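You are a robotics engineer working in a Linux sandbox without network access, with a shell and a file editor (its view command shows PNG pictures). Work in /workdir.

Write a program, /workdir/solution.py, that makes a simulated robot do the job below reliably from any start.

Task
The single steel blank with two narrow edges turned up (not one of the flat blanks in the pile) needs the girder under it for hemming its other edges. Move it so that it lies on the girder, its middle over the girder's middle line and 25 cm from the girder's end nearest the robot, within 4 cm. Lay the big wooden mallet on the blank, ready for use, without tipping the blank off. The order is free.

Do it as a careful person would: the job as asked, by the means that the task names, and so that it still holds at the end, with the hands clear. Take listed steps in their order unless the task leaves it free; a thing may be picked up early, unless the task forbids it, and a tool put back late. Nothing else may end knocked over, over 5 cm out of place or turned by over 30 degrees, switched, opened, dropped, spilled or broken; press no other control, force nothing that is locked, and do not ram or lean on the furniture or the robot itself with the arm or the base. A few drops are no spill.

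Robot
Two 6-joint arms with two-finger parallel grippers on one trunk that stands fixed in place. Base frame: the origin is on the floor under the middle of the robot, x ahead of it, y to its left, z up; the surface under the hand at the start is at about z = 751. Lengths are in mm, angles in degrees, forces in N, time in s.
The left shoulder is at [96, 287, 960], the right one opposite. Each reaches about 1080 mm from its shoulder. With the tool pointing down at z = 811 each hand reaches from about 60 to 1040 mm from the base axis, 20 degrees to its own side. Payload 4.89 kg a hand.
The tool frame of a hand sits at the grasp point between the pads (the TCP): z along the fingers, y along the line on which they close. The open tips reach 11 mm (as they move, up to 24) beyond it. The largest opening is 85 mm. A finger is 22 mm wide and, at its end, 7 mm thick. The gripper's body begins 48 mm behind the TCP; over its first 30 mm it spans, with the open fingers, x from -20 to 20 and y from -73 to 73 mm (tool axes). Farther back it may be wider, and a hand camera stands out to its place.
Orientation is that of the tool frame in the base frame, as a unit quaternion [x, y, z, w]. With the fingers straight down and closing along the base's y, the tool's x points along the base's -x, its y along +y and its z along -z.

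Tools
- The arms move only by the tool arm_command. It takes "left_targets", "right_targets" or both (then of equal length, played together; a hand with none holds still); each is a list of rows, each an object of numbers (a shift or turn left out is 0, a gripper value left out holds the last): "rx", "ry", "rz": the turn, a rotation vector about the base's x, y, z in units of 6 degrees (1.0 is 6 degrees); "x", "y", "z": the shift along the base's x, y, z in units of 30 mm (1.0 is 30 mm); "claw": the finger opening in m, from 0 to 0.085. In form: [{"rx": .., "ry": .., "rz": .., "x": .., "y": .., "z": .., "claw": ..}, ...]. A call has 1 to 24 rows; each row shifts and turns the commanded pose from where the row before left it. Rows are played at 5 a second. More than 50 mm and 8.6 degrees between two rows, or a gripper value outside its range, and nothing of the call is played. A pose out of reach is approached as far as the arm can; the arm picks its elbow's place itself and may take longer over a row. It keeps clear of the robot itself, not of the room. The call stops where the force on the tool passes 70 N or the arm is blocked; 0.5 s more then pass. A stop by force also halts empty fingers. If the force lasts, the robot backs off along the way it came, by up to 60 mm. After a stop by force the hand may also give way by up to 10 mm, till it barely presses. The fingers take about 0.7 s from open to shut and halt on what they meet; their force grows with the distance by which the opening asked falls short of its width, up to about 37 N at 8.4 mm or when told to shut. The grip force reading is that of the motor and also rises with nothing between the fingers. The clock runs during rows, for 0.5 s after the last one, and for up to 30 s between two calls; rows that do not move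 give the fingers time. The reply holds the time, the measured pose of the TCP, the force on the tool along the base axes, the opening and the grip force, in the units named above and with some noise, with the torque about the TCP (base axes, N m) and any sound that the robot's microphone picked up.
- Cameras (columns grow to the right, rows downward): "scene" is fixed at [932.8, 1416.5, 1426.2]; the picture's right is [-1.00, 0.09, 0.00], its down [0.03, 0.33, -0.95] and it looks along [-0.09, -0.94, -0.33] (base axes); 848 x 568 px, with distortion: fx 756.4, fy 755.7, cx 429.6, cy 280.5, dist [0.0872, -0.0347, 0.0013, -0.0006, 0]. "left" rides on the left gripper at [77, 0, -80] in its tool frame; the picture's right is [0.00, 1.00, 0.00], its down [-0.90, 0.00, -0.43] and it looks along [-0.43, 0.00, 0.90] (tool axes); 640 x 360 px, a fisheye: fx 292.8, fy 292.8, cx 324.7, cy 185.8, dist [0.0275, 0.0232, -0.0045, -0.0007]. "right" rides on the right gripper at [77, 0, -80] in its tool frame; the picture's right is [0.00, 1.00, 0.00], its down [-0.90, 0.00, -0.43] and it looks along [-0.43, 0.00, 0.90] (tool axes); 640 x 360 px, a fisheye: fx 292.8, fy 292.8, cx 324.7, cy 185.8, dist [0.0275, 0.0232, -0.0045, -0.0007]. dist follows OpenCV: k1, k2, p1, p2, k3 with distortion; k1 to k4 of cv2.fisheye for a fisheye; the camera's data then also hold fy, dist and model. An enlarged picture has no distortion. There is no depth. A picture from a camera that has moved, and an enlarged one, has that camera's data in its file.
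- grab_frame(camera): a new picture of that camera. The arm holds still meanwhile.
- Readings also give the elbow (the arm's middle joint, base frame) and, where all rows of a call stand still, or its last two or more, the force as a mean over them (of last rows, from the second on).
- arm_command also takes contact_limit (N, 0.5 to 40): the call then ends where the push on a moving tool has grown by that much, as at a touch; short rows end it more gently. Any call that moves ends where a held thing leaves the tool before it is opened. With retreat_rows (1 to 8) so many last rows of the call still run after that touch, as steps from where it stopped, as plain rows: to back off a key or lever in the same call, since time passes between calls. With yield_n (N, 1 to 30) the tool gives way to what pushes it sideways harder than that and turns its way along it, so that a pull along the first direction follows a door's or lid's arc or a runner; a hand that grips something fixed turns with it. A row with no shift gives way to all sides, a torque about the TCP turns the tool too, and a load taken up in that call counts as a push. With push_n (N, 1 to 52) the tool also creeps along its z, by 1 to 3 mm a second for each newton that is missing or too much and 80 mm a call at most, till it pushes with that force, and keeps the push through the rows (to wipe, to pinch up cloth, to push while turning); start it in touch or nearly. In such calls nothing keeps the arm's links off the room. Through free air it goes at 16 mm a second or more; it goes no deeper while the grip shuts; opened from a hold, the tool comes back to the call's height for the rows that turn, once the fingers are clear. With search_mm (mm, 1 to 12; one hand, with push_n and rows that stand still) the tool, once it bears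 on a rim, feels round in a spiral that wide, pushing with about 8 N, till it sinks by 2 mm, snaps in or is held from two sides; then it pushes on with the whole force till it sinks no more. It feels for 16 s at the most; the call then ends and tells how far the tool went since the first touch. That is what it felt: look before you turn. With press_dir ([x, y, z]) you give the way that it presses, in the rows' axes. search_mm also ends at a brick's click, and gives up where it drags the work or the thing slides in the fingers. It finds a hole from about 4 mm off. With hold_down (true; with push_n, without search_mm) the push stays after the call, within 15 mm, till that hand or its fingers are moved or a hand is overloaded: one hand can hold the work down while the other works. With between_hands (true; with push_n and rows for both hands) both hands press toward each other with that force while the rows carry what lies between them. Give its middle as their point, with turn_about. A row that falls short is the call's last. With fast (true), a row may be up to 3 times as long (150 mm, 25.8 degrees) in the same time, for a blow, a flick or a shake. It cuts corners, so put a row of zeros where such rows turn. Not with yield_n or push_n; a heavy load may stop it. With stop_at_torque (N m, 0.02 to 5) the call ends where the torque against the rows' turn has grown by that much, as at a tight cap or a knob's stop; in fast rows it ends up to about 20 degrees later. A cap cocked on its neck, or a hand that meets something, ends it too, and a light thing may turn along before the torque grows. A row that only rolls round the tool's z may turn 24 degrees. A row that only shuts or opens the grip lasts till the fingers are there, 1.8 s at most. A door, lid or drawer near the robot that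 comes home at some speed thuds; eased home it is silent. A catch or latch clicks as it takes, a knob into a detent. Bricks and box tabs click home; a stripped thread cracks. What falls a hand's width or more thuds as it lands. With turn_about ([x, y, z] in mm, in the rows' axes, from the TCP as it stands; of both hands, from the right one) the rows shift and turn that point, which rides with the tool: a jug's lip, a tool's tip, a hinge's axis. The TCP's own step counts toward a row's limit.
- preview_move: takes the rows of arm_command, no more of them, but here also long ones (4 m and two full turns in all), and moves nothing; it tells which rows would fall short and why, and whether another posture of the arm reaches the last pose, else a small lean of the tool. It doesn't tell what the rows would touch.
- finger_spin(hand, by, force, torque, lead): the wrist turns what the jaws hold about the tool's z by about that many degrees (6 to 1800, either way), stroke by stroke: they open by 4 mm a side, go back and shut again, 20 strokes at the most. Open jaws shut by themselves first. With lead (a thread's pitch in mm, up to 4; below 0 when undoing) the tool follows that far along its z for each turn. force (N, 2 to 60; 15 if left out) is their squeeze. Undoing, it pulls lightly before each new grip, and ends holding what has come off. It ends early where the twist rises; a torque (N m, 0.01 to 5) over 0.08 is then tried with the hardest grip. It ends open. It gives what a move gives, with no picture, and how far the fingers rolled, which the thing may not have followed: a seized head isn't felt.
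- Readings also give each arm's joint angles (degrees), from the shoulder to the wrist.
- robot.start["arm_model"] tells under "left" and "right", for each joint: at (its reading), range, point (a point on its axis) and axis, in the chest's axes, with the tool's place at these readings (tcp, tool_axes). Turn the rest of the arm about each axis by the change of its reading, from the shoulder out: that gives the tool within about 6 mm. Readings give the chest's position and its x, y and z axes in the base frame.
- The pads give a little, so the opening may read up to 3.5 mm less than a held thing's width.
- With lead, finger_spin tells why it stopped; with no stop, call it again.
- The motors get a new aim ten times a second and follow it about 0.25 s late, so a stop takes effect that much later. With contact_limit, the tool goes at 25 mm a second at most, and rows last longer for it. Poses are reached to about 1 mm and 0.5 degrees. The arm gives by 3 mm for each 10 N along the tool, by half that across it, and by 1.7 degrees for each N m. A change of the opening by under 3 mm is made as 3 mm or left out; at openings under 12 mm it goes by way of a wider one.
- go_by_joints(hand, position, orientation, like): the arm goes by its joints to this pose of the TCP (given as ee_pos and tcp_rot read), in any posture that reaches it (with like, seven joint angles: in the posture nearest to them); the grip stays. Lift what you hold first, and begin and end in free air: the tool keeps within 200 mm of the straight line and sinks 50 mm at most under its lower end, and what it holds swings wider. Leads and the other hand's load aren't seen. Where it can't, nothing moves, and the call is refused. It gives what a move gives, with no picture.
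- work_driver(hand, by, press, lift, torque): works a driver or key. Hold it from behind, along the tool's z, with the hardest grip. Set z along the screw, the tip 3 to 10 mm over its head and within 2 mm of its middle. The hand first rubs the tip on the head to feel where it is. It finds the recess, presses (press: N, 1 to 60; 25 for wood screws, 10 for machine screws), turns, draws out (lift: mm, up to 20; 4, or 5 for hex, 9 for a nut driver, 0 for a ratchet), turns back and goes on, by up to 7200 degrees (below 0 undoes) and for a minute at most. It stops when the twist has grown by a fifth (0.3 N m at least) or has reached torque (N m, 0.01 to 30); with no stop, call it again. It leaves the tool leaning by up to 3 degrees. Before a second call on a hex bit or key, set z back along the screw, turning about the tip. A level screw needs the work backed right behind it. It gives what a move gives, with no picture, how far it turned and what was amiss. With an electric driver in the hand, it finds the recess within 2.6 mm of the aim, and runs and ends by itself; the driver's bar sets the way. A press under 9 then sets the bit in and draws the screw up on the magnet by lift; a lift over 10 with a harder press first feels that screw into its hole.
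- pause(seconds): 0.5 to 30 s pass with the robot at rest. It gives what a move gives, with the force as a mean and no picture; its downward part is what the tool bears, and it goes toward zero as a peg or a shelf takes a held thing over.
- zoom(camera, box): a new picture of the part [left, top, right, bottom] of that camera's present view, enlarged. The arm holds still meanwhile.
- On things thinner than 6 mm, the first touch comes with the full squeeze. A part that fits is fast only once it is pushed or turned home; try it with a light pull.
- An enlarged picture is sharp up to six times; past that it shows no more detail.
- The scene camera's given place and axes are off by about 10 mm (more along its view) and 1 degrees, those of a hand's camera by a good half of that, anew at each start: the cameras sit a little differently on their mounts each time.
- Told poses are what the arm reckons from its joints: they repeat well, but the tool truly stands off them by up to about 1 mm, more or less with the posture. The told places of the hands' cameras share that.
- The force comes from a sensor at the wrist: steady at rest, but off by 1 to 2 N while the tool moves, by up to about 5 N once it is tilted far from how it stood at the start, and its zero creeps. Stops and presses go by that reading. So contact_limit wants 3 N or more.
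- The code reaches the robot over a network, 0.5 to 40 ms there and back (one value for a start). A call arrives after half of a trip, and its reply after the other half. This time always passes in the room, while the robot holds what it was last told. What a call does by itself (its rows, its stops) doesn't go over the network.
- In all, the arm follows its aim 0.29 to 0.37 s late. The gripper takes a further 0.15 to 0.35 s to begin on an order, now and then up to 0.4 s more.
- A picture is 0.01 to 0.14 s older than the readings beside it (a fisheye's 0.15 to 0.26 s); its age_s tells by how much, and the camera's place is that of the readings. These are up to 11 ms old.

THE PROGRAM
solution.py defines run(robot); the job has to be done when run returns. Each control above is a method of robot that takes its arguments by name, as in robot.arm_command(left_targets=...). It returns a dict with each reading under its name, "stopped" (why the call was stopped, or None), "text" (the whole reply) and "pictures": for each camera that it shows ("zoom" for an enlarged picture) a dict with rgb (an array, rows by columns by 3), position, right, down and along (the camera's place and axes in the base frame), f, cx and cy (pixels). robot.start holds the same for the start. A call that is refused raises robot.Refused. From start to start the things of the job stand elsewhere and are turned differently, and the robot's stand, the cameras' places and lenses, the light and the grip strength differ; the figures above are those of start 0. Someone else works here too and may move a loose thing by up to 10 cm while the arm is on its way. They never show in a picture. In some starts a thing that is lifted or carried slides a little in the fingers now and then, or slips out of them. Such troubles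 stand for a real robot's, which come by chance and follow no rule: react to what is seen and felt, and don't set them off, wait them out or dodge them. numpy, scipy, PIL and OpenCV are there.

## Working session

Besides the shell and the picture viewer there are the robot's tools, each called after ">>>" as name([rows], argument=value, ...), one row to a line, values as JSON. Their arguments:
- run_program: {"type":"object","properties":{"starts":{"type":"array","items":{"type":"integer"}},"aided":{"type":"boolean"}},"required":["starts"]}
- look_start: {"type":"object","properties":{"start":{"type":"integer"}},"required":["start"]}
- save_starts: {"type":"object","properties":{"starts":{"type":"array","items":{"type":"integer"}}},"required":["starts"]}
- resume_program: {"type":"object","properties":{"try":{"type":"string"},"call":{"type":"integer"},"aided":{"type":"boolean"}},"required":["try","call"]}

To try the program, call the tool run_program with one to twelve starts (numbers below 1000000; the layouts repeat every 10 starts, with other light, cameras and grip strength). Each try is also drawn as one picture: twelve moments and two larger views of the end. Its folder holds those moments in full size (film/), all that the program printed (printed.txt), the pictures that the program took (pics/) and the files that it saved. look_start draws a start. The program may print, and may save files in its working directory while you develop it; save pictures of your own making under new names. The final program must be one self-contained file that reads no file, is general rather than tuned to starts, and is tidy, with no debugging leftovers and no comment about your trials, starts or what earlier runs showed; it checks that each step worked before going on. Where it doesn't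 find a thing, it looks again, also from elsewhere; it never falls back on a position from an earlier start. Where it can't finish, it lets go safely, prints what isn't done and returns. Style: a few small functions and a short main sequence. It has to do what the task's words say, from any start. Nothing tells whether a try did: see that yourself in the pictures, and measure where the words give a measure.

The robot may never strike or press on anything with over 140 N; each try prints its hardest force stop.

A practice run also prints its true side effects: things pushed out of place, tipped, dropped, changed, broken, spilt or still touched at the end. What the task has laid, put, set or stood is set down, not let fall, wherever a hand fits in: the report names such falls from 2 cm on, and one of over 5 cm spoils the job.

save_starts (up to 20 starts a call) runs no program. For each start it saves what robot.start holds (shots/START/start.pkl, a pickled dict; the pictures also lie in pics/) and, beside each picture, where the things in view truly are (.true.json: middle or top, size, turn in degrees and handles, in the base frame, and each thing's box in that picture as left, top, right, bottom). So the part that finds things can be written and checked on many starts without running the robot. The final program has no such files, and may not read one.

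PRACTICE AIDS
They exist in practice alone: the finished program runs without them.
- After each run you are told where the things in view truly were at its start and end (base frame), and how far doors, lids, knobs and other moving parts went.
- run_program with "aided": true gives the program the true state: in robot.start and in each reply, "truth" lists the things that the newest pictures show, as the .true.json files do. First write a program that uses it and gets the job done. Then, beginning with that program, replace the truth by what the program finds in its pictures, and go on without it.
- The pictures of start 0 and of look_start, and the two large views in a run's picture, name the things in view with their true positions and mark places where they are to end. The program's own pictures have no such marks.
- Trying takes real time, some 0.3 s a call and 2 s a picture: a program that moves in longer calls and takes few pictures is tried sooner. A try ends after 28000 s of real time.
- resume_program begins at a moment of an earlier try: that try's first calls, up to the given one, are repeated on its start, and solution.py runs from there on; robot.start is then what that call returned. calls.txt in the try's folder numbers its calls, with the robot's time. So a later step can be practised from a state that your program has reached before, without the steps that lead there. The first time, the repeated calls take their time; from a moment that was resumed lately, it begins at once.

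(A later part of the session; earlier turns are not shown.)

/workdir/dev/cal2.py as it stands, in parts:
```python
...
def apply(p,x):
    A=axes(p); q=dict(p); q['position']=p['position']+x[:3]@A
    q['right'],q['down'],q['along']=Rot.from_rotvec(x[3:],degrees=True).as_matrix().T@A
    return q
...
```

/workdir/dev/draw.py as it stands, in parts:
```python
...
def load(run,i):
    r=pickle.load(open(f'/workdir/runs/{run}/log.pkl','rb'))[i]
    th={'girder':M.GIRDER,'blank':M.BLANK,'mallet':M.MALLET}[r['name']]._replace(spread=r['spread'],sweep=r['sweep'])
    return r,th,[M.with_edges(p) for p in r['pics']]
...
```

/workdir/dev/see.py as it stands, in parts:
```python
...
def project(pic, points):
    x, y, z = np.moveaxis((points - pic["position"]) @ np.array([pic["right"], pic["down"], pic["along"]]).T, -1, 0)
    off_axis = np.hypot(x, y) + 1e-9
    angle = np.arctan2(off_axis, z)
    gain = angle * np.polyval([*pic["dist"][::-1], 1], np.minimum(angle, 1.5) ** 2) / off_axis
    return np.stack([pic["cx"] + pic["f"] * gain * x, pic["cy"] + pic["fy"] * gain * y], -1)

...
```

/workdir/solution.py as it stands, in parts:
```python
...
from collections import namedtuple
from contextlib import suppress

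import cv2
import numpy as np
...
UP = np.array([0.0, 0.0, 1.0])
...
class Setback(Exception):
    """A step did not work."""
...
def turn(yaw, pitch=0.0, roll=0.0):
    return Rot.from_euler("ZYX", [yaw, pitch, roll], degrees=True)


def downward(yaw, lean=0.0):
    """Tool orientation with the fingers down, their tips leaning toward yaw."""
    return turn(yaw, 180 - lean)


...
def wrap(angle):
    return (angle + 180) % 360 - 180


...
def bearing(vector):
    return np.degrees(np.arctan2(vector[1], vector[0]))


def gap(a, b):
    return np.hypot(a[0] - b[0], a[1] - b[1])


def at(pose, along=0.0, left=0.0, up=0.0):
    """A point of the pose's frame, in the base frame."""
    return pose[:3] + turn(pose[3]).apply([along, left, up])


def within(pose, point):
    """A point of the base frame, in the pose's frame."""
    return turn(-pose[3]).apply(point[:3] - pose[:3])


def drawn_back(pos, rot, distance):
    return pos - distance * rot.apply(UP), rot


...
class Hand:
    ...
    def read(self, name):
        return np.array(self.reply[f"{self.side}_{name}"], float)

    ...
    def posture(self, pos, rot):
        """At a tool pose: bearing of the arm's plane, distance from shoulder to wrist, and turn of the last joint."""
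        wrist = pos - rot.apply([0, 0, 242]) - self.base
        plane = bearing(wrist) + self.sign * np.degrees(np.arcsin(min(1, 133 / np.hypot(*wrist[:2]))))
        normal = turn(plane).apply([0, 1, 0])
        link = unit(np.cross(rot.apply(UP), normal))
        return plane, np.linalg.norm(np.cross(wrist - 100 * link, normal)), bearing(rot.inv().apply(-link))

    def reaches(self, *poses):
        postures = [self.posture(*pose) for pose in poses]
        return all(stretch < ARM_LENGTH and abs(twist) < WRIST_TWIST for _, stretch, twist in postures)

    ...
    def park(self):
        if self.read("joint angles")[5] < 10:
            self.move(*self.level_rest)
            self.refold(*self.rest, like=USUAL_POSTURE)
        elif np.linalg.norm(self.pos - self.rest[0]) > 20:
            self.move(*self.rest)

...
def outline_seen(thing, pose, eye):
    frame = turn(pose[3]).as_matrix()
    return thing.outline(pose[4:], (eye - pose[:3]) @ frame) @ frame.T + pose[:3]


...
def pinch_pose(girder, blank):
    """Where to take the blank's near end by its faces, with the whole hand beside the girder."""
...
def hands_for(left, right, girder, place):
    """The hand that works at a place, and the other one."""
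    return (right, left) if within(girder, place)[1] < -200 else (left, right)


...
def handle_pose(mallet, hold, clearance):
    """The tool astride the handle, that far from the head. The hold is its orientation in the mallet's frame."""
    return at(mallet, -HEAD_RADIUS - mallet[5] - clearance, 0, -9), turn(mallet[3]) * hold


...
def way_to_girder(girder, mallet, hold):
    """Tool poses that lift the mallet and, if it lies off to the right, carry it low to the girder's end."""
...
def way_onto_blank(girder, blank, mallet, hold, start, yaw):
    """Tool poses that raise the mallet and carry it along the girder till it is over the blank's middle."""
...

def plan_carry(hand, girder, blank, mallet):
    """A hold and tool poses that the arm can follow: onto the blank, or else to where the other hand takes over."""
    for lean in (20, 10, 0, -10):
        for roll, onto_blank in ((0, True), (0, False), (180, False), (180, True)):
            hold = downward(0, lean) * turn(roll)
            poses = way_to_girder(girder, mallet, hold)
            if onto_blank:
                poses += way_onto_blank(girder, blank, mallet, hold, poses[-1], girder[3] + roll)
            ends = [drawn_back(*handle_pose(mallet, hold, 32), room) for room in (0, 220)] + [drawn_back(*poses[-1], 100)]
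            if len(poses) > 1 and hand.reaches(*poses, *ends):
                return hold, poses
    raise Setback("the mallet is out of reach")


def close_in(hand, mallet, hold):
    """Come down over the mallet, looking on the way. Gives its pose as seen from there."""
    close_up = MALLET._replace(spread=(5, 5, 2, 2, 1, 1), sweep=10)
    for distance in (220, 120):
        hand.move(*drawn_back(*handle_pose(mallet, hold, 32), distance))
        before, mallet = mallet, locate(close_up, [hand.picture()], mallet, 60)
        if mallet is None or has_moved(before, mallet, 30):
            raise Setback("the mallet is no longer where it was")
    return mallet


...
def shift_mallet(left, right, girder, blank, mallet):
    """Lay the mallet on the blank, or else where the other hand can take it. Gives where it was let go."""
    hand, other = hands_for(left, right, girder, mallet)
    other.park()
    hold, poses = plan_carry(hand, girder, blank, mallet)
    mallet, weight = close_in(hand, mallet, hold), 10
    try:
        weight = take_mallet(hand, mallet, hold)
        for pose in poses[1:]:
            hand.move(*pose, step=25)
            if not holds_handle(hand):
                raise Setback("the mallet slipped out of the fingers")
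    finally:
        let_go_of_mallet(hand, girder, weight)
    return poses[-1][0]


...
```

View /workdir/runs/014_start1199/film.png

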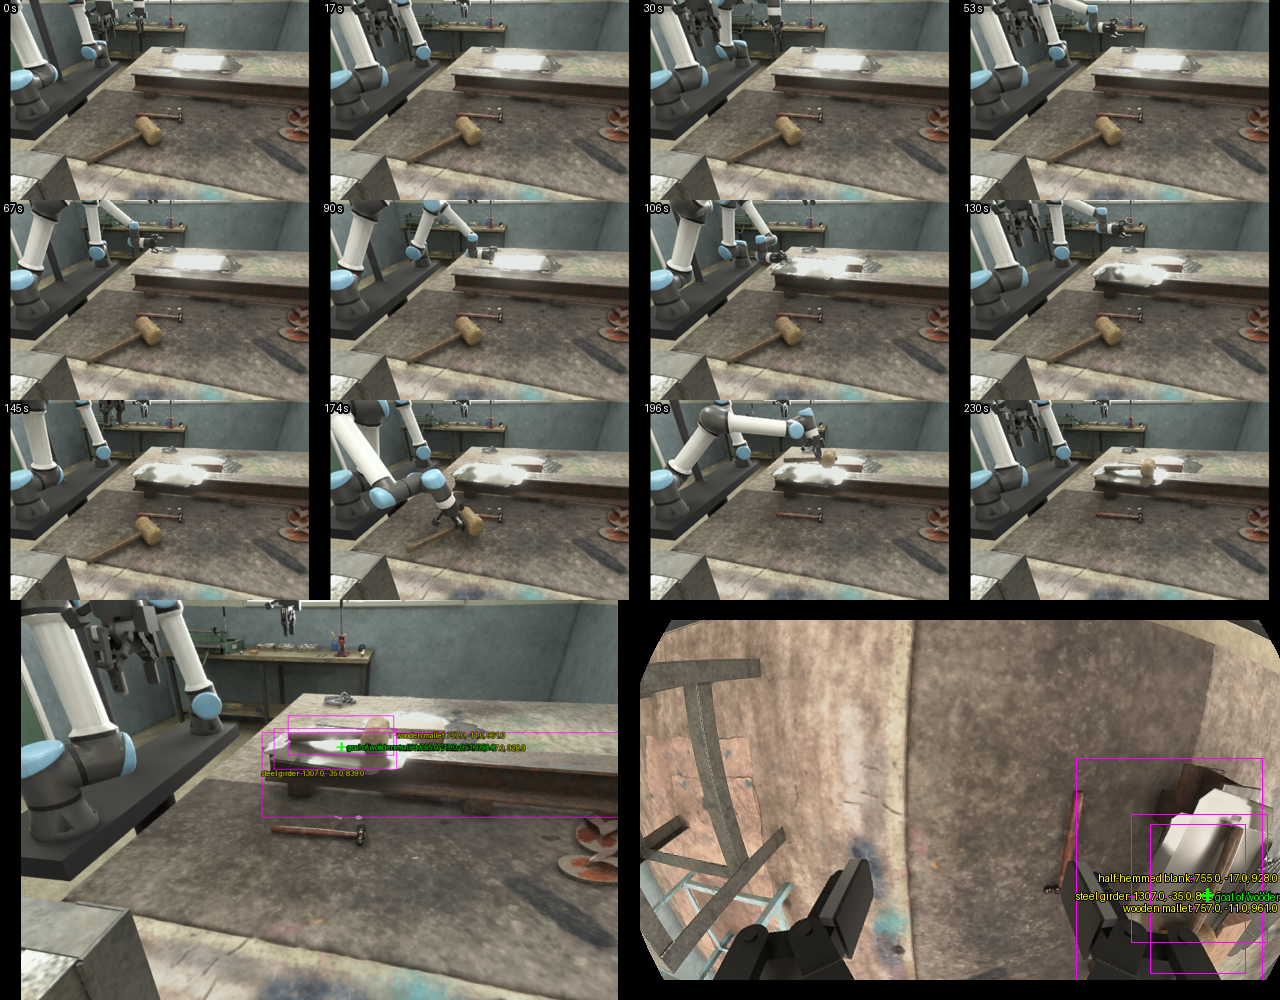

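```bash
cd /workdir; ls shots | head -3; cat > /tmp/mc.py <<'E'
import sys,pickle,types,numpy as np,collections
sys.path.insert(0,'/workdir')
from solution import *
st=pickle.load(open('/workdir/shots/0/start.pkl','rb'))
R=types.SimpleNamespace(start=st); L,Rr=Hand(R,'left'),Hand(R,'right')
rng=np.random.default_rng(0); C=collections.Counter(); bad=[]
for i in range(1500):
    g=np.array([rng.uniform(470,610),rng.uniform(-110,280),rng.uniform(915,938),rng.uniform(-7,8)])
    b=np.r_[at(g,255,-8),g[3]-7,0,0,0]
    m=np.r_[at(g,rng.uniform(50,260),rng.uniform(-620,-420),-177+41.5),rng.uniform(-20,220),rng.uniform(-5,5),0]
    m0=m.copy(); seq=[]
    try:
        for k in range(3):
            h,_=hands_for(L,Rr,g,m); hold,poses=plan_carry(h,g,b,m); p,r=poses[-1]
            yaw=bearing((r*hold.inv()).apply([1,0,0])); seq.append(h.side[0])
            if p[2]>g[2]: seq.append('far' if abs(wrap(yaw-g[3]))<20 else 'near'); break
            m=np.r_[p[:2]+turn(yaw).apply([49.5,0,0])[:2],m[2],yaw,m[4:]]
    except Setback as e:
        seq.append('FAIL'); bad.append(np.r_[g,within(g,m0)[:2],m0[3],len(seq)])
    C[tuple(seq)]+=1
    bl=np.r_[at(g,rng.uniform(455,500),rng.uniform(150,240)),g[3]+rng.uniform(0,5),0,0,0]
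    pp=pinch_pose(g,bl); C['pinch stretch>800']+=L.posture(*pp)[1]>800
print(C); np.set_printoptions(precision=0,suppress=True,linewidth=150); print(np.array(bad[:25]))
E
python3 /tmp/mc.py
```

```text
0
1
10
Counter({('r', 'l', 'far'): 952, ('r', 'far'): 353, ('r', 'l', 'near'): 158, ('r', 'FAIL'): 36, ('FAIL',): 1, 'pinch stretch>800': np.int64(0)})
[[ 607.  219.  925.    8.  255. -519.  161.    1.]
 [ 606.  -82.  933.    0.   77. -547.   71.    2.]
 [ 599.  -55.  935.   -1.   90. -423.  126.    2.]
 [ 603.  -54.  933.   -0.  103. -614.  203.    2.]
 [ 609.  -75.  927.   -4.  196. -526.  185.    2.]
 [ 605.  -66.  922.   -1.  127. -572.  150.    2.]
 [ 602.  -96.  917.    4.  141. -590.  176.    2.]
 [ 589.  -75.  919.    1.  169. -463.  154.    2.]
 [ 587.  -83.  922.   -4.  101. -546.  124.    2.]
 [ 606.  -65.  930.   -4.  135. -604.  161.    2.]
 [ 599.  -94.  929.    7.  181. -573.   78.    2.]
 [ 605.  -83.  925.    5.  225. -509.  195.    2.]
 [ 609.  -60.  927.    2.   85. -616.   35.    2.]
 [ 599.  -97.  936.    3.  175. -580.  201.    2.]
 [ 572. -104.  928.    7.  186. -564.  220.    2.]
 [ 603.  -54.  931.   -4.   99. -610.  169.    2.]
 [ 609.  -85.  920.    2.  104. -426.  192.    2.]
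 [ 609. -106.  915.    8.  121. -529.  184.    2.]
 [ 601.  -52.  926.   -0.  233. -548.   22.    2.]
 [ 605. -102.  936.   -2.  243. -513.  177.    2.]
 [ 605.  -61.  929.   -5.  132. -482.  108.    2.]
 [ 569.  -89.  916.   -6.  103. -477.  167.    2.]
 [ 604.  -95.  935.   -4.   73. -491.    6.    2.]
 [ 577. -102.  919.    3.  225. -551.  131.    2.]
 [ 606.  -64.  923.   -1.  220. -595.  -19.    2.]]
```

```bash
cd /workdir; python3 - <<'E'
s=open('dev/main.py').read()
def rep(a,b):
    global s
    assert s.count(a)==1,(s.count(a),a)
    s=s.replace(a,b)
a=s.index('def plan_carry'); b=s.index('def close_in')
s=s[:a]+'''def plan_carry(hands, girder, blank, mallet):
    """A hand, a hold and tool poses that the arm can follow: onto the blank, or else to the girder's end."""
    ways = ((0, True), (0, False), (180, False), (180, True))
    for hand, lean, (roll, onto_blank) in product(hands, (20, 10, 0, -10), ways):
        hold = downward(0, lean) * turn(roll)
        poses = way_to_girder(girder, mallet, hold)
        if onto_blank:
            poses += way_onto_blank(girder, blank, mallet, hold, poses[-1], girder[3] + roll)
        approach = [drawn_back(*handle_pose(mallet, hold, 32), distance) for distance in (220, 0)]
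        if len(poses) > 1 and hand.reaches(*approach, *poses, drawn_back(*poses[-1], 100)):
            return hand, hold, poses
    raise Setback("the mallet is out of reach")


'''+s[b:]
rep('from contextlib import suppress\n','from contextlib import suppress\nfrom itertools import product\n')
rep('''    """Lay the mallet on the blank, or else where the other hand can take it. Gives where it was let go."""
    hand, other = hands_for(left, right, girder, mallet)
    other.park()
    hold, poses = plan_carry(hand, girder, blank, mallet)
''','''    """Lay the mallet on the blank, or else where it can be taken anew. Gives where it was let go."""
    hand, hold, poses = plan_carry(hands_for(left, right, girder, mallet), girder, blank, mallet)
    (right if hand is left else left).park()
''')
open('dev/main.py','w').write(s)
m=open('/tmp/mc.py').read()
m=m.replace("h,_=hands_for(L,Rr,g,m); hold,poses=plan_carry(h,g,b,m)","h,hold,poses=plan_carry(hands_for(L,Rr,g,m),g,b,m)").replace("seq.append(h.side[0])","seq.append(h.side[0]+'%d'%round(np.degrees(np.arcsin(hold.apply(UP)[0])))+('R' if hold.apply([1,0,0])[0]>0 else ''))")
m=m.replace("C[tuple(seq)]+=1","C[tuple(seq)]+=1; GG[tuple(seq[1:])].append(g[:2])").replace("bad=[]","bad=[]; GG=collections.defaultdict(list)")
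m=m.replace("print(C);","[print(k,v) for k,v in C.most_common()]; [print(k,len(v),np.min(v,0).round(),np.mean(v,0).round(),np.max(v,0).round()) for k,v in GG.items()];")
open('/tmp/mc.py','w').write(m)
E
cp dev/main.py solution.py; python3 /tmp/mc.py
```

```text
('r20', 'l20', 'far') 575
('r20', 'far') 343
('r20R', 'l20', 'far') 129
('r10R', 'l20', 'far') 69
('r10', 'l20', 'far') 69
('r20', 'l-10R', 'near') 54
('r0', 'l20', 'far') 52
('r0R', 'l20', 'far') 41
('r20R', 'l-10R', 'near') 19
('r10R', 'l-10R', 'near') 19
('r0R', 'l-10R', 'near') 17
('r10', 'l-10R', 'near') 15
('r0', 'l-10R', 'near') 14
('r10', 'far') 10
('r-10R', 'l20', 'far') 9
('r20', 'l0R', 'near') 8
('r-10', 'l20', 'far') 8
('r20', 'r-10R', 'near') 7
('r0', 'r20', 'far') 5
('r10', 'l0R', 'near') 3
('r0', 'l0R', 'near') 3
('r0R', 'r20', 'far') 3
('r20R', 'r20', 'far') 3
('r10', 'r20', 'far') 3
('r10', 'r-10R', 'near') 2
('r-10', 'l-10R', 'near') 2
('r0', 'r0R', 'near') 2
('r10R', 'r0R', 'near') 2
('r10', 'r0R', 'near') 2
('r0R', 'l0R', 'near') 2
('r20', 'r0R', 'near') 2
('FAIL',) 1
('r10R', 'r-10R', 'near') 1
('r10R', 'l0R', 'near') 1
('r-10', 'r-10R', 'near') 1
('r-10', 'r0R', 'near') 1
('r20R', 'l0R', 'near') 1
('r-10R', 'r20', 'far') 1
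('r0', 'r-10R', 'near') 1
pinch stretch>800 0
('far',) 353 [ 470. -110.] [517. -23.] [610. 125.]
('l20', 'far') 952 [ 470. -108.] [539. 148.] [610. 280.]
() 1 [607. 219.] [607. 219.] [607. 219.]
('l-10R', 'near') 140 [ 481. -107.] [578. -22.] [610.  69.]
('r-10R', 'near') 12 [599. -83.] [605. -63.] [609. -52.]
('l0R', 'near') 18 [ 478. -105.] [572.  25.] [610. 101.]
('r0R', 'near') 9 [ 595. -102.] [603. -86.] [609. -65.]
('r20', 'far') 15 [ 567. -107.] [590. -94.] [609. -75.]
[[ 607.  219.  925.    8.  255. -519.  161.    1.]]
```

```bash
cd /workdir; cat > dev/modes.py <<'E'


# ---- development only: force the rarer carries, by layout
_MODES = {7: [None, ('right', 20, 0)], 9: [(-10,), ('right', -10, 180)], 1: [(0,), ('left', 0, 180)], 8: [(0,), ('left', -10, 180)], 3: [(-10,), ('left', -10, 180)], 4: [(-10,), ('left', 0, 180)]}
_ENDS = [(513, 215), (498, 70), (585, 184), (581, 247), (498, 242), (571, 195), (580, 210), (490, -67), (567, 95), (507, -7)]
_pc, _product = plan_carry, product
def plan_carry(hands, g, blank, mallet):
    global product
    tops = [928.5, 924.5, 927.5, 917.5, 929.5, 925.5, 935.5, 925.5, 928.5, 927.5]
    k = int(np.argmin([gap(g, e) + 5 * abs(g[2] + .5 - t) for e, t in zip(_ENDS, tops)]))
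    first, (side, lean, roll) = _MODES[k]
    if within(g, mallet)[1] < -200: keep = lambda h, l, w: not w[1] and (first is None or l == first[0])
    else: keep = lambda h, l, w: h.side == side and l == lean and w == (roll, True)
    product = lambda *a: sorted(_product(*a), key=lambda o: not keep(*o))
    h, hold, poses = _pc(hands, g, blank, mallet)
    print('MODE', k, h.side, round(np.degrees(np.arcsin(hold.apply(UP)[0]))), 'R' if hold.apply([1, 0, 0])[0] > 0 else '', 'onto' if poses[-1][0][2] > g[2] else 'handover')
    return h, hold, poses
E
cat dev/main.py dev/modes.py dev/probe.py > solution.py; python3 -c "import solution"
```

```text
(no output)
```

>>> run_program(starts=[101,103,104,107,108,109], aided=true)

```text
start 101: the program ran to its end; ended at 284 s after 123 calls; force stops 0; side effects: none; picture: runs/015_start101/film.png
truly, at the start (base frame, mm): half-hemmed blank middle [969.0, 251.0, 929.0], turned -85.0 degrees; steel girder middle [1298.0, 98.0, 836.0], turned -88.0 degrees; wooden mallet middle [696.0, -613.0, 778.0], turned 110.0 degrees; lock end hem of the half-hemmed blank middle [749.0, 231.0, 929.0], turned to -0.0 degrees (shut 0.0, open 90.0); lock end flange of the half-hemmed blank middle [778.0, 234.0, 929.0], turned to -0.0 degrees (shut 0.0, open 90.0)
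truly, at the end (base frame, mm): half-hemmed blank middle [749.0, 74.0, 925.0], turned -94.0 degrees; steel girder middle [1298.0, 98.0, 836.0], turned -88.0 degrees; wooden mallet middle [755.0, 72.0, 956.0], turned -177.0 degrees
truly, parts that move: lock end hem of the half-hemmed blank turns from 0 (shut) to 90 (open) degrees: -0 at the start, -0 to -0 on the way, 0 at the end; lock end flange of the half-hemmed blank turns from 0 (shut) to 90 (open) degrees: -0 at the start, -0.2 to -0 on the way, -0.1 at the end; left side hem of the half-hemmed blank turns from 0 (shut) to 90 (open) degrees: 138 at the start, 138 to 138 on the way, 138 at the end; left side flange of the half-hemmed blank turns from 0 (shut) to 90 (open) degrees: -0 at the start, -0 to -0 on the way, -0 at the end; lock end hem of the first blank turns from 0 (shut) to 90 (open) degrees: 0 at the start, 0 to 0 on the way, 0 at the end; lock end flange of the first blank turns from 0 (shut) to 90 (open) degrees: 0 at the start, 0 to 0 on the way, 0 at the end; lock end hem of the sixth blank turns from 0 (shut) to 90 (open) degrees: 0 at the start, 0 to 0 on the way, 0 at the end; right side flange of the half-hemmed blank turns from 0 (shut) to 90 (open) degrees: 0 at the start, 0 to 0 on the way, -0 at the end
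MODE 1 right 0  handover
MODE 1 left 0 R onto
The blank lies in its place.
The mallet lies on it.

start 103: the program ran to its end; ended at 273 s after 121 calls; force stops 0; side effects: none; picture: runs/015_start103/film.png
truly, at the start (base frame, mm): half-hemmed blank middle [1062.0, 406.0, 916.0], turned -88.0 degrees; steel girder middle [1381.0, 233.0, 829.0], turned -91.0 degrees; wooden mallet middle [616.0, -394.0, 771.0], turned 44.0 degrees; lock end hem of the half-hemmed blank middle [842.0, 400.0, 916.0], turned to 0.0 degrees (shut 0.0, open 90.0); lock end flange of the half-hemmed blank middle [871.0, 400.0, 916.0], turned to 0.0 degrees (shut 0.0, open 90.0)
truly, at the end (base frame, mm): half-hemmed blank middle [833.0, 239.0, 918.0], turned -99.0 degrees; steel girder middle [1381.0, 233.0, 829.0], turned -91.0 degrees; wooden mallet middle [836.0, 245.0, 949.0], turned 178.0 degrees; lock end hem of the half-hemmed blank middle [615.0, 274.0, 918.0], turned to 0.0 degrees (shut 0.0, open 90.0); lock end flange of the half-hemmed blank middle [644.0, 269.0, 918.0], turned to -0.2 degrees (shut 0.0, open 90.0)
truly, parts that move: lock end hem of the half-hemmed blank turns from 0 (shut) to 90 (open) degrees: 0 at the start, 0 to 0 on the way, 0 at the end; lock end flange of the half-hemmed blank turns from 0 (shut) to 90 (open) degrees: 0 at the start, -0.2 to 0 on the way, -0.2 at the end; left side flange of the half-hemmed blank turns from 0 (shut) to 90 (open) degrees: -0 at the start, -0 to -0 on the way, -0 at the end; left side hem of the half-hemmed blank turns from 0 (shut) to 90 (open) degrees: 138 at the start, 138 to 138 on the way, 138 at the end; lock end hem of the first blank turns from 0 (shut) to 90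 (open) degrees: 0 at the start, 0 to 0 on the way, 0 at the end; lock end flange of the first blank turns from 0 (shut) to 90 (open) degrees: 0 at the start, 0 to 0 on the way, 0 at the end; lock end hem of the sixth blank turns from 0 (shut) to 90 (open) degrees: 0 at the start, 0 to 0 on the way, 0 at the end; right side flange of the half-hemmed blank turns from 0 (shut) to 90 (open) degrees: -0 at the start, -0 to -0 on the way, -0 at the end
MODE 3 right -10  handover
MODE 3 left -10 R onto
The blank lies in its place.
The mallet lies on it.

start 104: the program ran to its end; ended at 278 s after 122 calls; force stops 0; side effects: none; picture: runs/015_start104/film.png
truly, at the start (base frame, mm): half-hemmed blank middle [982.0, 381.0, 926.0], turned -90.0 degrees; steel girder middle [1297.0, 200.0, 841.0], turned -93.0 degrees; wooden mallet middle [692.0, -350.0, 782.0], turned -179.0 degrees; lock end hem of the half-hemmed blank middle [761.0, 380.0, 926.0], turned to 0.0 degrees (shut 0.0, open 90.0); lock end flange of the half-hemmed blank middle [791.0, 380.0, 926.0], turned to 0.0 degrees (shut 0.0, open 90.0)
truly, at the end (base frame, mm): half-hemmed blank middle [749.0, 216.0, 930.0], turned -100.0 degrees; steel girder middle [1297.0, 200.0, 841.0], turned -93.0 degrees; wooden mallet middle [750.0, 224.0, 960.0], turned 177.0 degrees; lock end hem of the half-hemmed blank middle [531.0, 255.0, 930.0], turned to 0.0 degrees (shut 0.0, open 90.0); lock end flange of the half-hemmed blank middle [560.0, 250.0, 930.0], turned to -0.2 degrees (shut 0.0, open 90.0)
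truly, parts that move: lock end hem of the half-hemmed blank turns from 0 (shut) to 90 (open) degrees: 0 at the start, 0 to 0 on the way, 0 at the end; lock end flange of the half-hemmed blank turns from 0 (shut) to 90 (open) degrees: 0 at the start, -0.2 to 0 on the way, -0.2 at the end; left side flange of the half-hemmed blank turns from 0 (shut) to 90 (open) degrees: -0 at the start, -0 to -0 on the way, -0 at the end; left side hem of the half-hemmed blank turns from 0 (shut) to 90 (open) degrees: 138 at the start, 138 to 138 on the way, 138 at the end; right side flange of the half-hemmed blank turns from 0 (shut) to 90 (open) degrees: -0 at the start, -0 to -0 on the way, -0 at the end; right side hem of the half-hemmed blank turns from 0 (shut) to 90 (open) degrees: 62 at the start, 62 to 62 on the way, 62 at the end; lock end flange of the first blank turns from 0 (shut) to 90 (open) degrees: 0 at the start, 0 to 0 on the way, 0 at the end; lock end hem of the sixth blank turns from 0 (shut) to 90 (open) degrees: 0 at the start, 0 to 0 on the way, 0 at the end
MODE 4 right -10 R handover
MODE 4 left 0 R onto
The blank lies in its place.
The mallet lies on it.

start 107: the program ran to its end; ended at 283 s after 122 calls; force stops 0; side effects: none; picture: runs/015_start107/film.png
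truly, at the start (base frame, mm): half-hemmed blank middle [962.0, 116.0, 924.0], turned -85.0 degrees; steel girder middle [1290.0, -38.0, 837.0], turned -88.0 degrees; wooden mallet middle [743.0, -546.0, 781.0], turned 161.0 degrees; lock end hem of the half-hemmed blank middle [742.0, 96.0, 924.0], turned to 0.0 degrees (shut 0.0, open 90.0); lock end flange of the half-hemmed blank middle [771.0, 99.0, 924.0], turned to 0.0 degrees (shut 0.0, open 90.0)
truly, at the end (base frame, mm): half-hemmed blank middle [742.0, -66.0, 926.0], turned -95.0 degrees; steel girder middle [1290.0, -38.0, 837.0], turned -88.0 degrees; wooden mallet middle [740.0, -55.0, 959.0], turned 1.0 degrees
truly, parts that move: lock end hem of the half-hemmed blank turns from 0 (shut) to 90 (open) degrees: 0 at the start, 0 to 0 on the way, 0 at the end; lock end flange of the half-hemmed blank turns from 0 (shut) to 90 (open) degrees: 0 at the start, -0.2 to 0 on the way, -0.2 at the end; right side hem of the half-hemmed blank turns from 0 (shut) to 90 (open) degrees: 62 at the start, 62 to 62 on the way, 62 at the end; right side flange of the half-hemmed blank turns from 0 (shut) to 90 (open) degrees: -0 at the start, -0 to -0 on the way, -0 at the end; left side hem of the half-hemmed blank turns from 0 (shut) to 90 (open) degrees: 138 at the start, 138 to 138 on the way, 138 at the end; left side flange of the half-hemmed blank turns from 0 (shut) to 90 (open) degrees: -0 at the start, -0 to -0 on the way, -0 at the end; lock end hem of the sixth blank turns from 0 (shut) to 90 (open) degrees: 0 at the start, 0 to 0 on the way, 0 at the end; lock end hem of the fifth blank turns from 0 (shut) to 90 (open) degrees: 0 at the start, 0 to 0 on the way, 0 at the end
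MODE 7 right 20 R handover
MODE 7 right 20  onto
The blank lies in its place.
The mallet lies on it.

start 108: the program ran to its end; ended at 386 s after 171 calls; force stops 0; side effects: none; picture: runs/015_start108/film.png
truly, at the start (base frame, mm): half-hemmed blank middle [1024.0, 309.0, 928.0], turned -81.0 degrees; steel girder middle [1363.0, 179.0, 840.0], turned -84.0 degrees; wooden mallet middle [816.0, -375.0, 784.0], turned 171.0 degrees; lock end hem of the half-hemmed blank middle [806.0, 273.0, 928.0], turned to 0.0 degrees (shut 0.0, open 90.0); lock end flange of the half-hemmed blank middle [835.0, 277.0, 928.0], turned to 0.0 degrees (shut 0.0, open 90.0)
truly, at the end (base frame, mm): half-hemmed blank middle [816.0, 107.0, 929.0], turned -91.0 degrees; steel girder middle [1363.0, 179.0, 840.0], turned -84.0 degrees; wooden mallet middle [856.0, 130.0, 962.0], turned -174.0 degrees
truly, parts that move: lock end hem of the half-hemmed blank turns from 0 (shut) to 90 (open) degrees: 0 at the start, 0 to 0 on the way, 0 at the end; lock end flange of the half-hemmed blank turns from 0 (shut) to 90 (open) degrees: 0 at the start, -0.4 to 0 on the way, -0.4 at the end; left side hem of the half-hemmed blank turns from 0 (shut) to 90 (open) degrees: 138 at the start, 138 to 138 on the way, 138 at the end; left side flange of the half-hemmed blank turns from 0 (shut) to 90 (open) degrees: -0 at the start, -0 to -0 on the way, -0 at the end; lock end hem of the first blank turns from 0 (shut) to 90 (open) degrees: 0 at the start, 0 to 0 on the way, 0 at the end; lock end flange of the first blank turns from 0 (shut) to 90 (open) degrees: 0 at the start, 0 to 0 on the way, 0 at the end; lock end hem of the sixth blank turns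 from 0 (shut) to 90 (open) degrees: 0 at the start, 0 to 0 on the way, 0 at the end; right side flange of the half-hemmed blank turns from 0 (shut) to 90 (open) degrees: -0 at the start, -0 to -0 on the way, -0 at the end
MODE 8 right 0 R handover
MODE 8 left -10 R onto
The blank lies in its place.
The mallet lies on it.

start 109: the program ran to its end; ended at 278 s after 121 calls; force stops 0; side effects: none; picture: runs/015_start109/film.png
truly, at the start (base frame, mm): half-hemmed blank middle [988.0, 210.0, 942.0], turned -90.0 degrees; steel girder middle [1307.0, -35.0, 839.0], turned -92.0 degrees; wooden mallet middle [629.0, -546.0, 783.0], turned 44.0 degrees; lock end hem of the half-hemmed blank middle [767.0, 209.0, 942.0], turned to -0.0 degrees (shut 0.0, open 90.0)
truly, at the end (base frame, mm): half-hemmed blank middle [757.0, -19.0, 928.0], turned -100.0 degrees; steel girder middle [1307.0, -35.0, 839.0], turned -92.0 degrees; wooden mallet middle [761.0, -18.0, 961.0], turned 177.0 degrees
truly, parts that move: lock end hem of the half-hemmed blank turns from 0 (shut) to 90 (open) degrees: -0 at the start, -0 to -0 on the way, 0 at the end; lock end flange of the half-hemmed blank turns from 0 (shut) to 90 (open) degrees: -0 at the start, -0.2 to -0 on the way, -0.2 at the end; left side hem of the half-hemmed blank turns from 0 (shut) to 90 (open) degrees: 138 at the start, 138 to 138 on the way, 138 at the end; left side flange of the half-hemmed blank turns from 0 (shut) to 90 (open) degrees: -0 at the start, -0 to -0 on the way, -0 at the end; lock end hem of the sixth blank turns from 0 (shut) to 90 (open) degrees: 0 at the start, 0 to 0 on the way, 0 at the end; lock end hem of the fifth blank turns from 0 (shut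) to 90 (open) degrees: 0 at the start, 0 to 0 on the way, 0 at the end; lock end hem of the first blank turns from 0 (shut) to 90 (open) degrees: 0 at the start, 0 to 0 on the way, 0 at the end; lock end flange of the first blank turns from 0 (shut) to 90 (open) degrees: 0 at the start, 0 to 0 on the way, 0 at the end
MODE 9 right -10  handover
MODE 9 right -10 R onto
The blank lies in its place.
The mallet lies on it.
```

```bash
cd /workdir; sed -e 's/q \[[^]]*\]//' -e "s/('TXT', \[\"stopped in row/(stop/" runs/015_start108/log.txt | cut -c1-135 | awk '!/^  r/ || !/w 85/' | sed -n 18,125p
```

```text
SEE 6 t92.3 blank2  0.60 [1024.3  316.1  937.2    8.9   -0.4    0.3   -0.2] err [ 0.3  7.1  9.2 -0.1] tilt 1.0
  l 96.9 [816.5 387.5 939.5] F [-3.5 -0.1 10.3] T [ 2.2 18.6  0.4] w 1.2 64.9   
  l 98.8 [815.6 387.1 959.5] F [-2.9  0.1  2.4] T [ 7.5 33.2 -0.4] w 2.0 64.8   
  l 103.5 [626.6 227.4 958.9] F [-3.2  0.2  1.5] T [13.9 31.   0.7] w 1.6 64.5   
SEE 7 t107.6 blank2  0.64 [808.8 116.1 965.7  -3.7   0.4  -0.3   0.8] err [ 2.8 10.1  2.7 -0.7] tilt 1.0
  l 111.4 [620.7 211.8 959.5] F [-3.5  0.4  1.5] T [12.8 31.3  0.4] w 1.6 64.6   
  l 112.7 [619.1 223.3 959.1] F [-2.9 -0.1  1.8] T [12.5 31.6  0.2] w 1.6 64.2   
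  l 114.0 [632.  223.9 959.5] F [-3.5 -0.2  1.5] T [12.7 31.1  0.3] w 1.6 64.8   
SEE 8 t117.7 blank2  0.64 [818.1 118.3 966.8  -1.8   0.4  -0.3   0.7] err [ 3.1  9.3  3.8 -0.8] tilt 1.0
  l 123.1 [632.3 223.8 930.3] F [-3.2  0.4  3.5] T [10.5 24.5  0.8] w 1.6 64.5  {'contact_limit': 15.0} 
  l 126.5 [632.2 223.9 930.5] F [-3.1  0.4 10.5] T [ 2.6 15.6  0.4] w 84.8 0.1   
  l 129.1 [539.1 239.5 930.8] F [-3.   0.3 10.4] T [ 2.7 15.3  0.6] w 84.8 0.0   
  l 131.2 [ 538.4  239.5 1128. ] F [-3.   0.5 10.1] T [ 2.5 14.7  0. ] w 84.8 0.0   
  l 137.4 [ 689.9  450.7 1130.1] F [-3.6  0.4 10.4] T [ 2.7 15.3  0.4] w 84.8 0.1   
SEE 9 t147.6 blank2  0.68 [818.  118.6 932.5  -1.7   0.2   0.7   0.9] err [ 3.  10.6  3.5 -0.7] tilt 0.0
SEE 10 t154.7 mallet2  0.65 [ 692.4 -347.6  799.5  170.5   -0.6    2.2] err [ 6.3  6.9  4.  -0.5] tilt 5.0
MODE 8 right 0 R handover
SEE 11 t160.4 mallet1  0.67 [ 695.1 -349.5  798.9  170.7   -1.2    2.8] err [ 9.   4.9  3.5 -0.3] tilt 5.0
SEE 12 t162.9 mallet1  0.65 [ 695.9 -350.3  798.1  170.7   -2.     2.8] err [ 9.7  4.1  2.7 -0.3] tilt 5.0
  r 172.0 [ 770.4 -361.8  800.1] F [ 0.4 -0.1  0.7] T [ 0.2  0.3 -0.1] w 42.4 0.0   
  r 173.9 [ 771.2 -362.7  789.3] F [ 0.2 -1.3 -0.2] T [1.8 0.2 0. ] w 42.4 0.1  {'contact_limit': 6.0} 
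  r 176.4 [ 747.4 -358.4  788.9] F [ 0.6 -1.  -0.7] T [1.6 0.7 0. ] w 42.4 0.0   
  r 178.3 [ 747.5 -360.1  789. ] F [ 0.3 -3.7  0.3] T [0.2 3.4 2. ] w 27.2 71.2   
  r 180.7 [ 747.7 -359.   844. ] F [  0.3  -0.5 -12.3] T [ 0.3 -2.5 -0.3] w 27.2 71.2   
  r 182.8 [ 660.6 -430.2  845.7] F [  0.4   0.  -11.3] T [-0.4 -2.5 -0.1] w 27.2 70.7   
  r 186.3 [ 660.6 -430.8  845.7] F [  0.1  -0.2 -11.2] T [-2.5 -0.4  0.1] w 27.2 70.4   
  r 189.2 [ 477.9 -307.1  845.7] F [  0.8  -1.  -11.4] T [-1.4  0.5 -0.2] w 27.2 70.9   
  r 192.9 [446.5  11.5 845.8] F [  0.2  -0.7 -11.6] T [-1.7 -0.3  0.1] w 27.2 71.0   
  r 194.0 [446.6  11.4 845.8] F [  0.   -1.1 -11.6] T [-1.2 -0.5 -0.2] w 27.2 71.2   
  r 196.7 [447.6  11.1 827.8] F [ -0.4  -0.7 -10.6] T [-1.8 -1.   0.2] w 27.2 71.0  {'contact_limit': 22.700000000000003} (stop 11 (rig
SEE 13 t209.1 blank2  0.68 [818.2 117.4 933.   -1.8   0.1   0.7   0.5] err [ 3.2  9.4  4.  -0.8] tilt 0.0
  l 217.4 [ 487.1  128.1 1278. ] F [ 0.3  0.  -0.3] T [-0.1  0.4  0. ] w 84.8 0.1   
  l 219.8 [ 327.7  -23.1 1278.6] F [ 0.   0.  -0.4] T [ 0.1  0.3 -0.1] w 84.8 0.0   
SEE 14 t219.8 mallet2  0.69 [435.   58.6 792.3  95.1  -0.5   2.3] err [-8.6 -0.4 -3.2  0.1] tilt 5.0
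MODE 8 left -10 R onto
  l 225.3 [ 438.    21.8 1000. ] F [-0.1  0.4  0.6] T [-0.4 -0.1 -0.1] w 84.8 0.0   
SEE 15 t225.3 mallet1  0.68 [439.   60.8 791.5  95.2  -2.    3. ] err [-4.5  1.8 -4.   0.2] tilt 5.0
  l 227.7 [444.3   4.8 901.1] F [0.3 0.4 0.3] T [-0.3  0.5 -0.1] w 84.8 0.1   
SEE 16 t227.7 mallet1  0.65 [440.1  60.  790.   95.2  -3.    3.5] err [-3.4  1.  -5.4  0.2] tilt 5.0
  l 234.8 [446.6 -15.9 790.5] F [-0.2  0.6  0.1] T [-0.6 -0.1  0. ] w 84.8 0.1  {'contact_limit': 8.0} 
  l 236.7 [446.6 -15.9 790.5] F [0.1 0.4 0.3] T [-0.2  0.2 -0.1] w 42.4 0.1   
  l 238.7 [447.8 -16.2 780.9] F [-0.5  0.5  0.2] T [-0.5 -0.6  0.1] w 42.4 0.0  {'contact_limit': 6.0} 
  l 241.0 [444.5   5.2 782.6] F [ 0.8 -5.7  2.2] T [ 1.8  0.3 -0.5] w 42.4 0.1   
  l 243.5 [445.5   6.  782.2] F [ 3.  -2.4  0.3] T [-0.9 -0.4 -1.3] w 27.2 70.5   
  l 245.8 [444.3   7.2 835.9] F [  0.1   0.3 -11.3] T [-2.9  0.  -0.3] w 27.2 70.9   
  l 248.5 [ 439.3    6.5 1021. ] F [ -0.1   0.3 -11.4] T [-3.1 -0.3 -0.3] w 27.2 70.6   
  l 252.4 [ 679.   114.2 1020.7] F [ -0.5   0.1 -10.3] T [ 0.  -2.8 -0.1] w 27.2 71.0   
  l 254.2 [ 748.3  120.2 1020.2] F [ -0.2   0.7 -10.1] T [-0.7 -2.6 -0.2] w 27.2 70.5   
  l 255.3 [ 748.2  120.2 1020.3] F [ 0.   0.6 -9.9] T [-0.6 -2.2 -0.2] w 27.2 70.7   
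  l 260.9 [748.4 120.4 959.8] F [-1.   0.  -4.7] T [ 0.2 -1.4 -0.3] w 27.2 70.2  {'contact_limit': 21.6} (stop 24 (left hand): the forc
  l 263.7 [748.6 120.5 959.8] F [0.4 0.6 0.9] T [-0.8  0.8 -0.1] w 85.2 0.0   
  l 266.0 [ 724.5  118.9 1105.9] F [0.2 0.2 1.1] T [-0.2  0.6 -0.2] w 85.2 0.1   
  l 269.7 [ 459.1  529.7 1220.1] F [0.4 0.  0. ] T [0.1 0.5 0. ] w 85.2 0.2   
SEE 17 t275.8 blank2  0.63 [780.  114.7 933.1  -1.6   0.2   0.7   1. ] err [ 2.   9.7  4.1 -0.6] tilt 0.0
  l 283.1 [ 459.3  529.4 1220.2] F [ 0.4  0.4 -0.1] T [-0.6  0.6 -0.1] w 85.2 0.0   
  l 290.7 [ 519.   235.5 1140.1] F [-2.9  0.8 10.1] T [ 3.1 15.   0. ] w 85.2 0.0   
SEE 18 t296.8 blank2  0.65 [780.3 114.5 932.5  -1.7   0.1   0.6   0.7] err [ 2.3  9.5  3.5 -0.7] tilt 0.0
  l 308.0 [519.1 235.6 938.7] F [-3.2  0.4 10.5] T [ 3.3 15.5  0.7] w 85.2 0.1  {'contact_limit': 15.0} 
SEE 19 t311.7 blank2  0.67 [780.1 114.2 933.1  -1.8   0.1   0.7   0.6] err [ 2.1  9.2  4.1 -0.8] tilt 0.0
  l 314.3 [528.2 234.7 939.9] F [-3.5  0.2 10. ] T [ 3.1 14.8  0.9] w 85.2 0.0  {'contact_limit': 15.0} 
SEE 20 t318.1 blank2  0.67 [780.  114.3 933.1  -1.8   0.1   0.7   0.6] err [ 2.   9.3  4.1 -0.8] tilt 0.0
  l 323.0 [588.5 222.2 939.4] F [-3.8  0.4 10.3] T [ 3.3 15.2  0.9] w 85.2 0.1  {'contact_limit': 15.0} 
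SEE 21 t326.7 blank2  0.63 [781.4 114.9 931.2  -1.8   0.6   0.8   0.6] err [ 3.4  9.9  2.2 -0.8] tilt 0.0
  l 330.1 [588.4 222.3 937.7] F [-3.3  0.1  4.8] T [12.1 15.7  0.7] w 1.6 65.1   
  l 332.9 [588.2 222.4 954.7] F [-3.9 -0.5 -6.8] T [20.9 34.5  0.7] w 5.2 67.6   
  l 334.7 [625.2 224.8 953.6] F [-2.9  0.1 -6.7] T [20.8 34.8  1.4] w 5.6 67.6   
SEE 22 t338.4 blank2  0.63 [818.6 119.5 942.1  -1.5   0.7   3.1   2.8] err [ 3.6 10.5  1.1 -0.5] tilt 4.0
  l 342.8 [626.3 225.4 931.7] F [-4.  -0.1 -4.2] T [17.7 27.2  0.7] w 2.0 64.3  {'contact_limit': 15.0} 
  l 346.1 [625.  224.5 930.4] F [-3.1  0.  10.3] T [ 3.5 15.1  1.2] w 85.2 0.1   
  l 348.4 [539.4 243.5 930.5] F [-2.9  0.  10.3] T [ 3.3 15.1  1. ] w 85.2 0.0   
  l 350.5 [ 539.5  242.7 1128.4] F [-3.2 -0.2 10.3] T [ 3.1 15.2  1.3] w 85.2 0.0   
  l 357.3 [ 690.3  450.2 1129.6] F [-3.1 -0.2 10.1] T [ 2.9 14.9  1.3] w 85.2 0.1   
SEE 23 t367.5 blank2  0.63 [819.  118.1 931.6  -1.7   0.5   0.7   0.9] err [ 3.  11.1  2.6 -0.7] tilt 0.0
  l 376.8 [ 704.6  258.8 1294.2] F [0.1 0.3 0.8] T [-0.5  0.3 -0.1] w 85.2 0.0   
  l 379.2 [ 616.7   57.1 1293.9] F [0.3 0.5 0.7] T [-0.8  0.6 -0.1] w 85.2 0.1   
SEE 24 t379.2 mallet2  0.70 [ 722.3  115.1  967.3 -174.1   -1.1    2.2] err [-2.9 -1.1 -6.2 -0.1] tilt 5.0
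  l 386.1 [ 459.7  530.7 1219.7] F [0.3 0.1 0. ] T [-0.1  0.4 -0.1] w 85.2 0.0   
The blank lies in its place.
The mallet lies on it.
```

```bash
cd /workdir; ls runs/015_start108/film; python3 - <<'E'
import pickle,numpy as np,cv2,glob
L=pickle.load(open('runs/015_start108/log.pkl','rb'))
ims=[L[14]['pics'][0]['rgb'],L[14]['pics'][1]['rgb'],L[15]['pics'][0]['rgb'],L[16]['pics'][0]['rgb']]
import sys; sys.path.insert(0,'dev'); import main as m
b=L[13]['pose']; out=[]
for p in [L[14]['pics'][0],L[14]['pics'][1],L[15]['pics'][0],L[16]['pics'][0]]:
    im=p['rgb'].copy()
    for e in m.project(p,m.outline_seen(m.BLANK,b-np.r_[8,9,0,0,0,0,0],p['position'])).mean(1): cv2.circle(im,tuple(np.int32(e).tolist()),1,(0,255,0),-1)
    out.append(im)
fs=sorted(glob.glob('runs/015_start108/film/*'))
for f in fs[7:9]: out.append(cv2.resize(cv2.imread(f)[...,::-1],(640,360)))
cv2.imwrite('/tmp/a.png',np.vstack([np.hstack(out[i:i+2]) for i in (0,2,4)])[...,::-1])
E
```

```text
00_0s.png
01_22s.png
02_45s.png
03_66s.png
04_89s.png
05_118s.png
06_145s.png
07_183s.png
08_220s.png
09_264s.png
10_333s.png
11_386s.png
```

View /tmp/a.png

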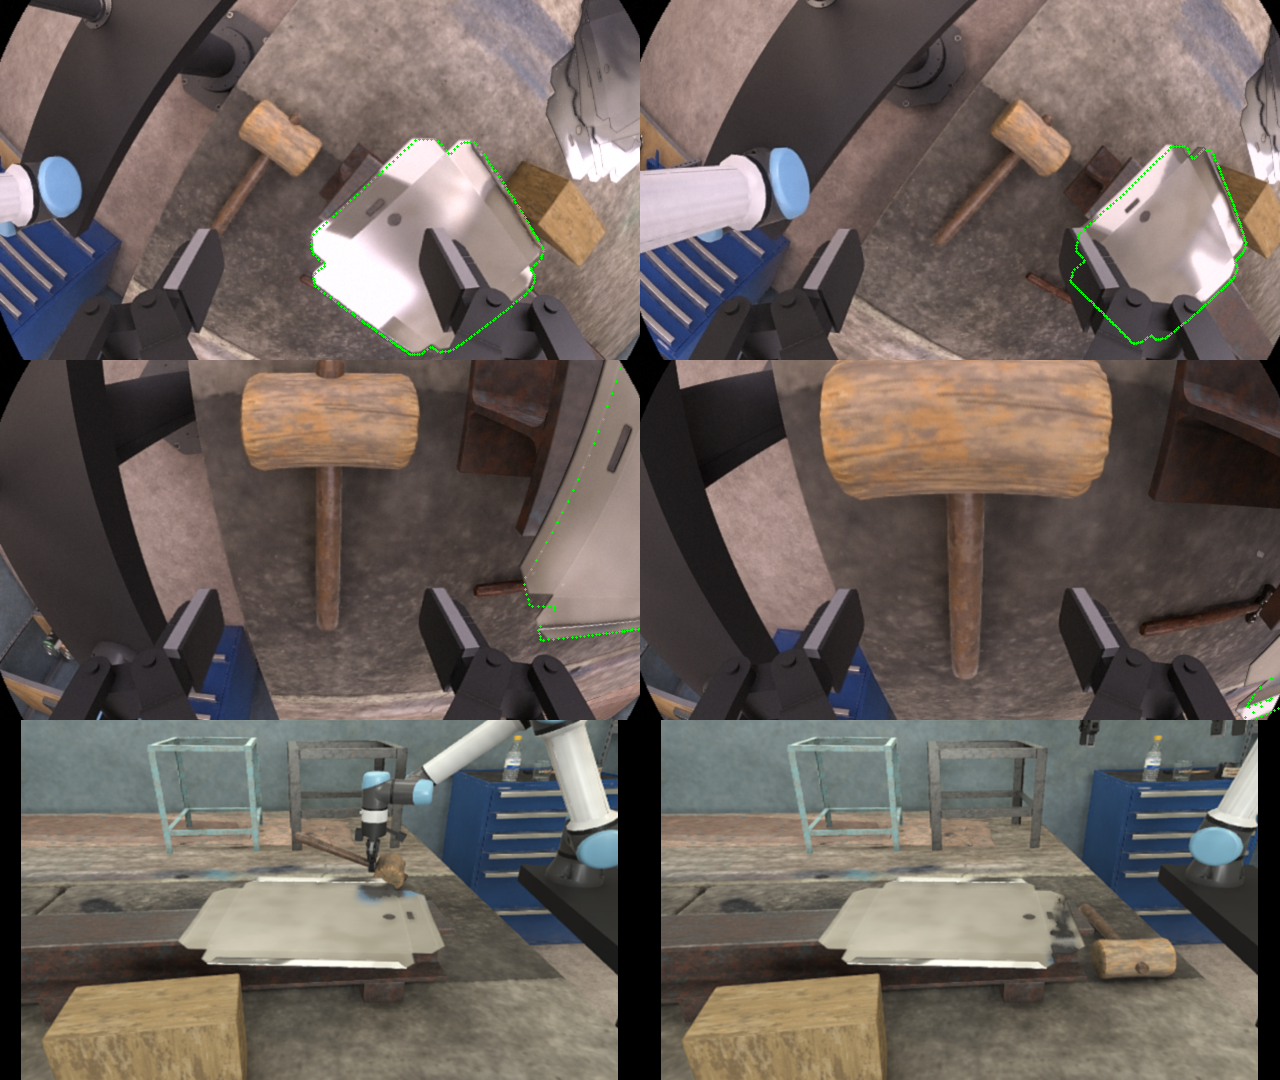

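```bash
cd /workdir; python3 - <<'E'
import numpy as np,cv2,glob
fs=sorted(glob.glob('runs/015_start108/film/*'))
ims=[cv2.imread(f) for f in fs[8:12]]; print(ims[0].shape)
cv2.imwrite('/tmp/a.png',np.vstack([np.hstack([ims[0],ims[2]]),np.hstack([ims[1],ims[3]])]))
E
grep -n -E ' 2(2[0-9]|[3-6][0-9])\.[0-9] s' runs/015_start108/calls.txt | cut -d: -f2; grep -i -E 'sound|thud|heard' runs/015_start108/log.txt | cut -c1-60,180-400 | head
```

```text
(400, 640, 3)
101 225.3 s arm_command
102 225.3 s grab_frame
103 227.7 s arm_command
104 227.7 s grab_frame
105 233.9 s arm_command
106 234.8 s arm_command
107 236.7 s arm_command
108 238.7 s arm_command
109 241.0 s arm_command
110 243.5 s arm_command
111 245.8 s arm_command
112 248.5 s arm_command
113 252.4 s arm_command
114 254.2 s arm_command
115 255.3 s arm_command
116 260.9 s arm_command
117 263.7 s arm_command
118 266.0 s arm_command
119 269.7 s arm_command
```

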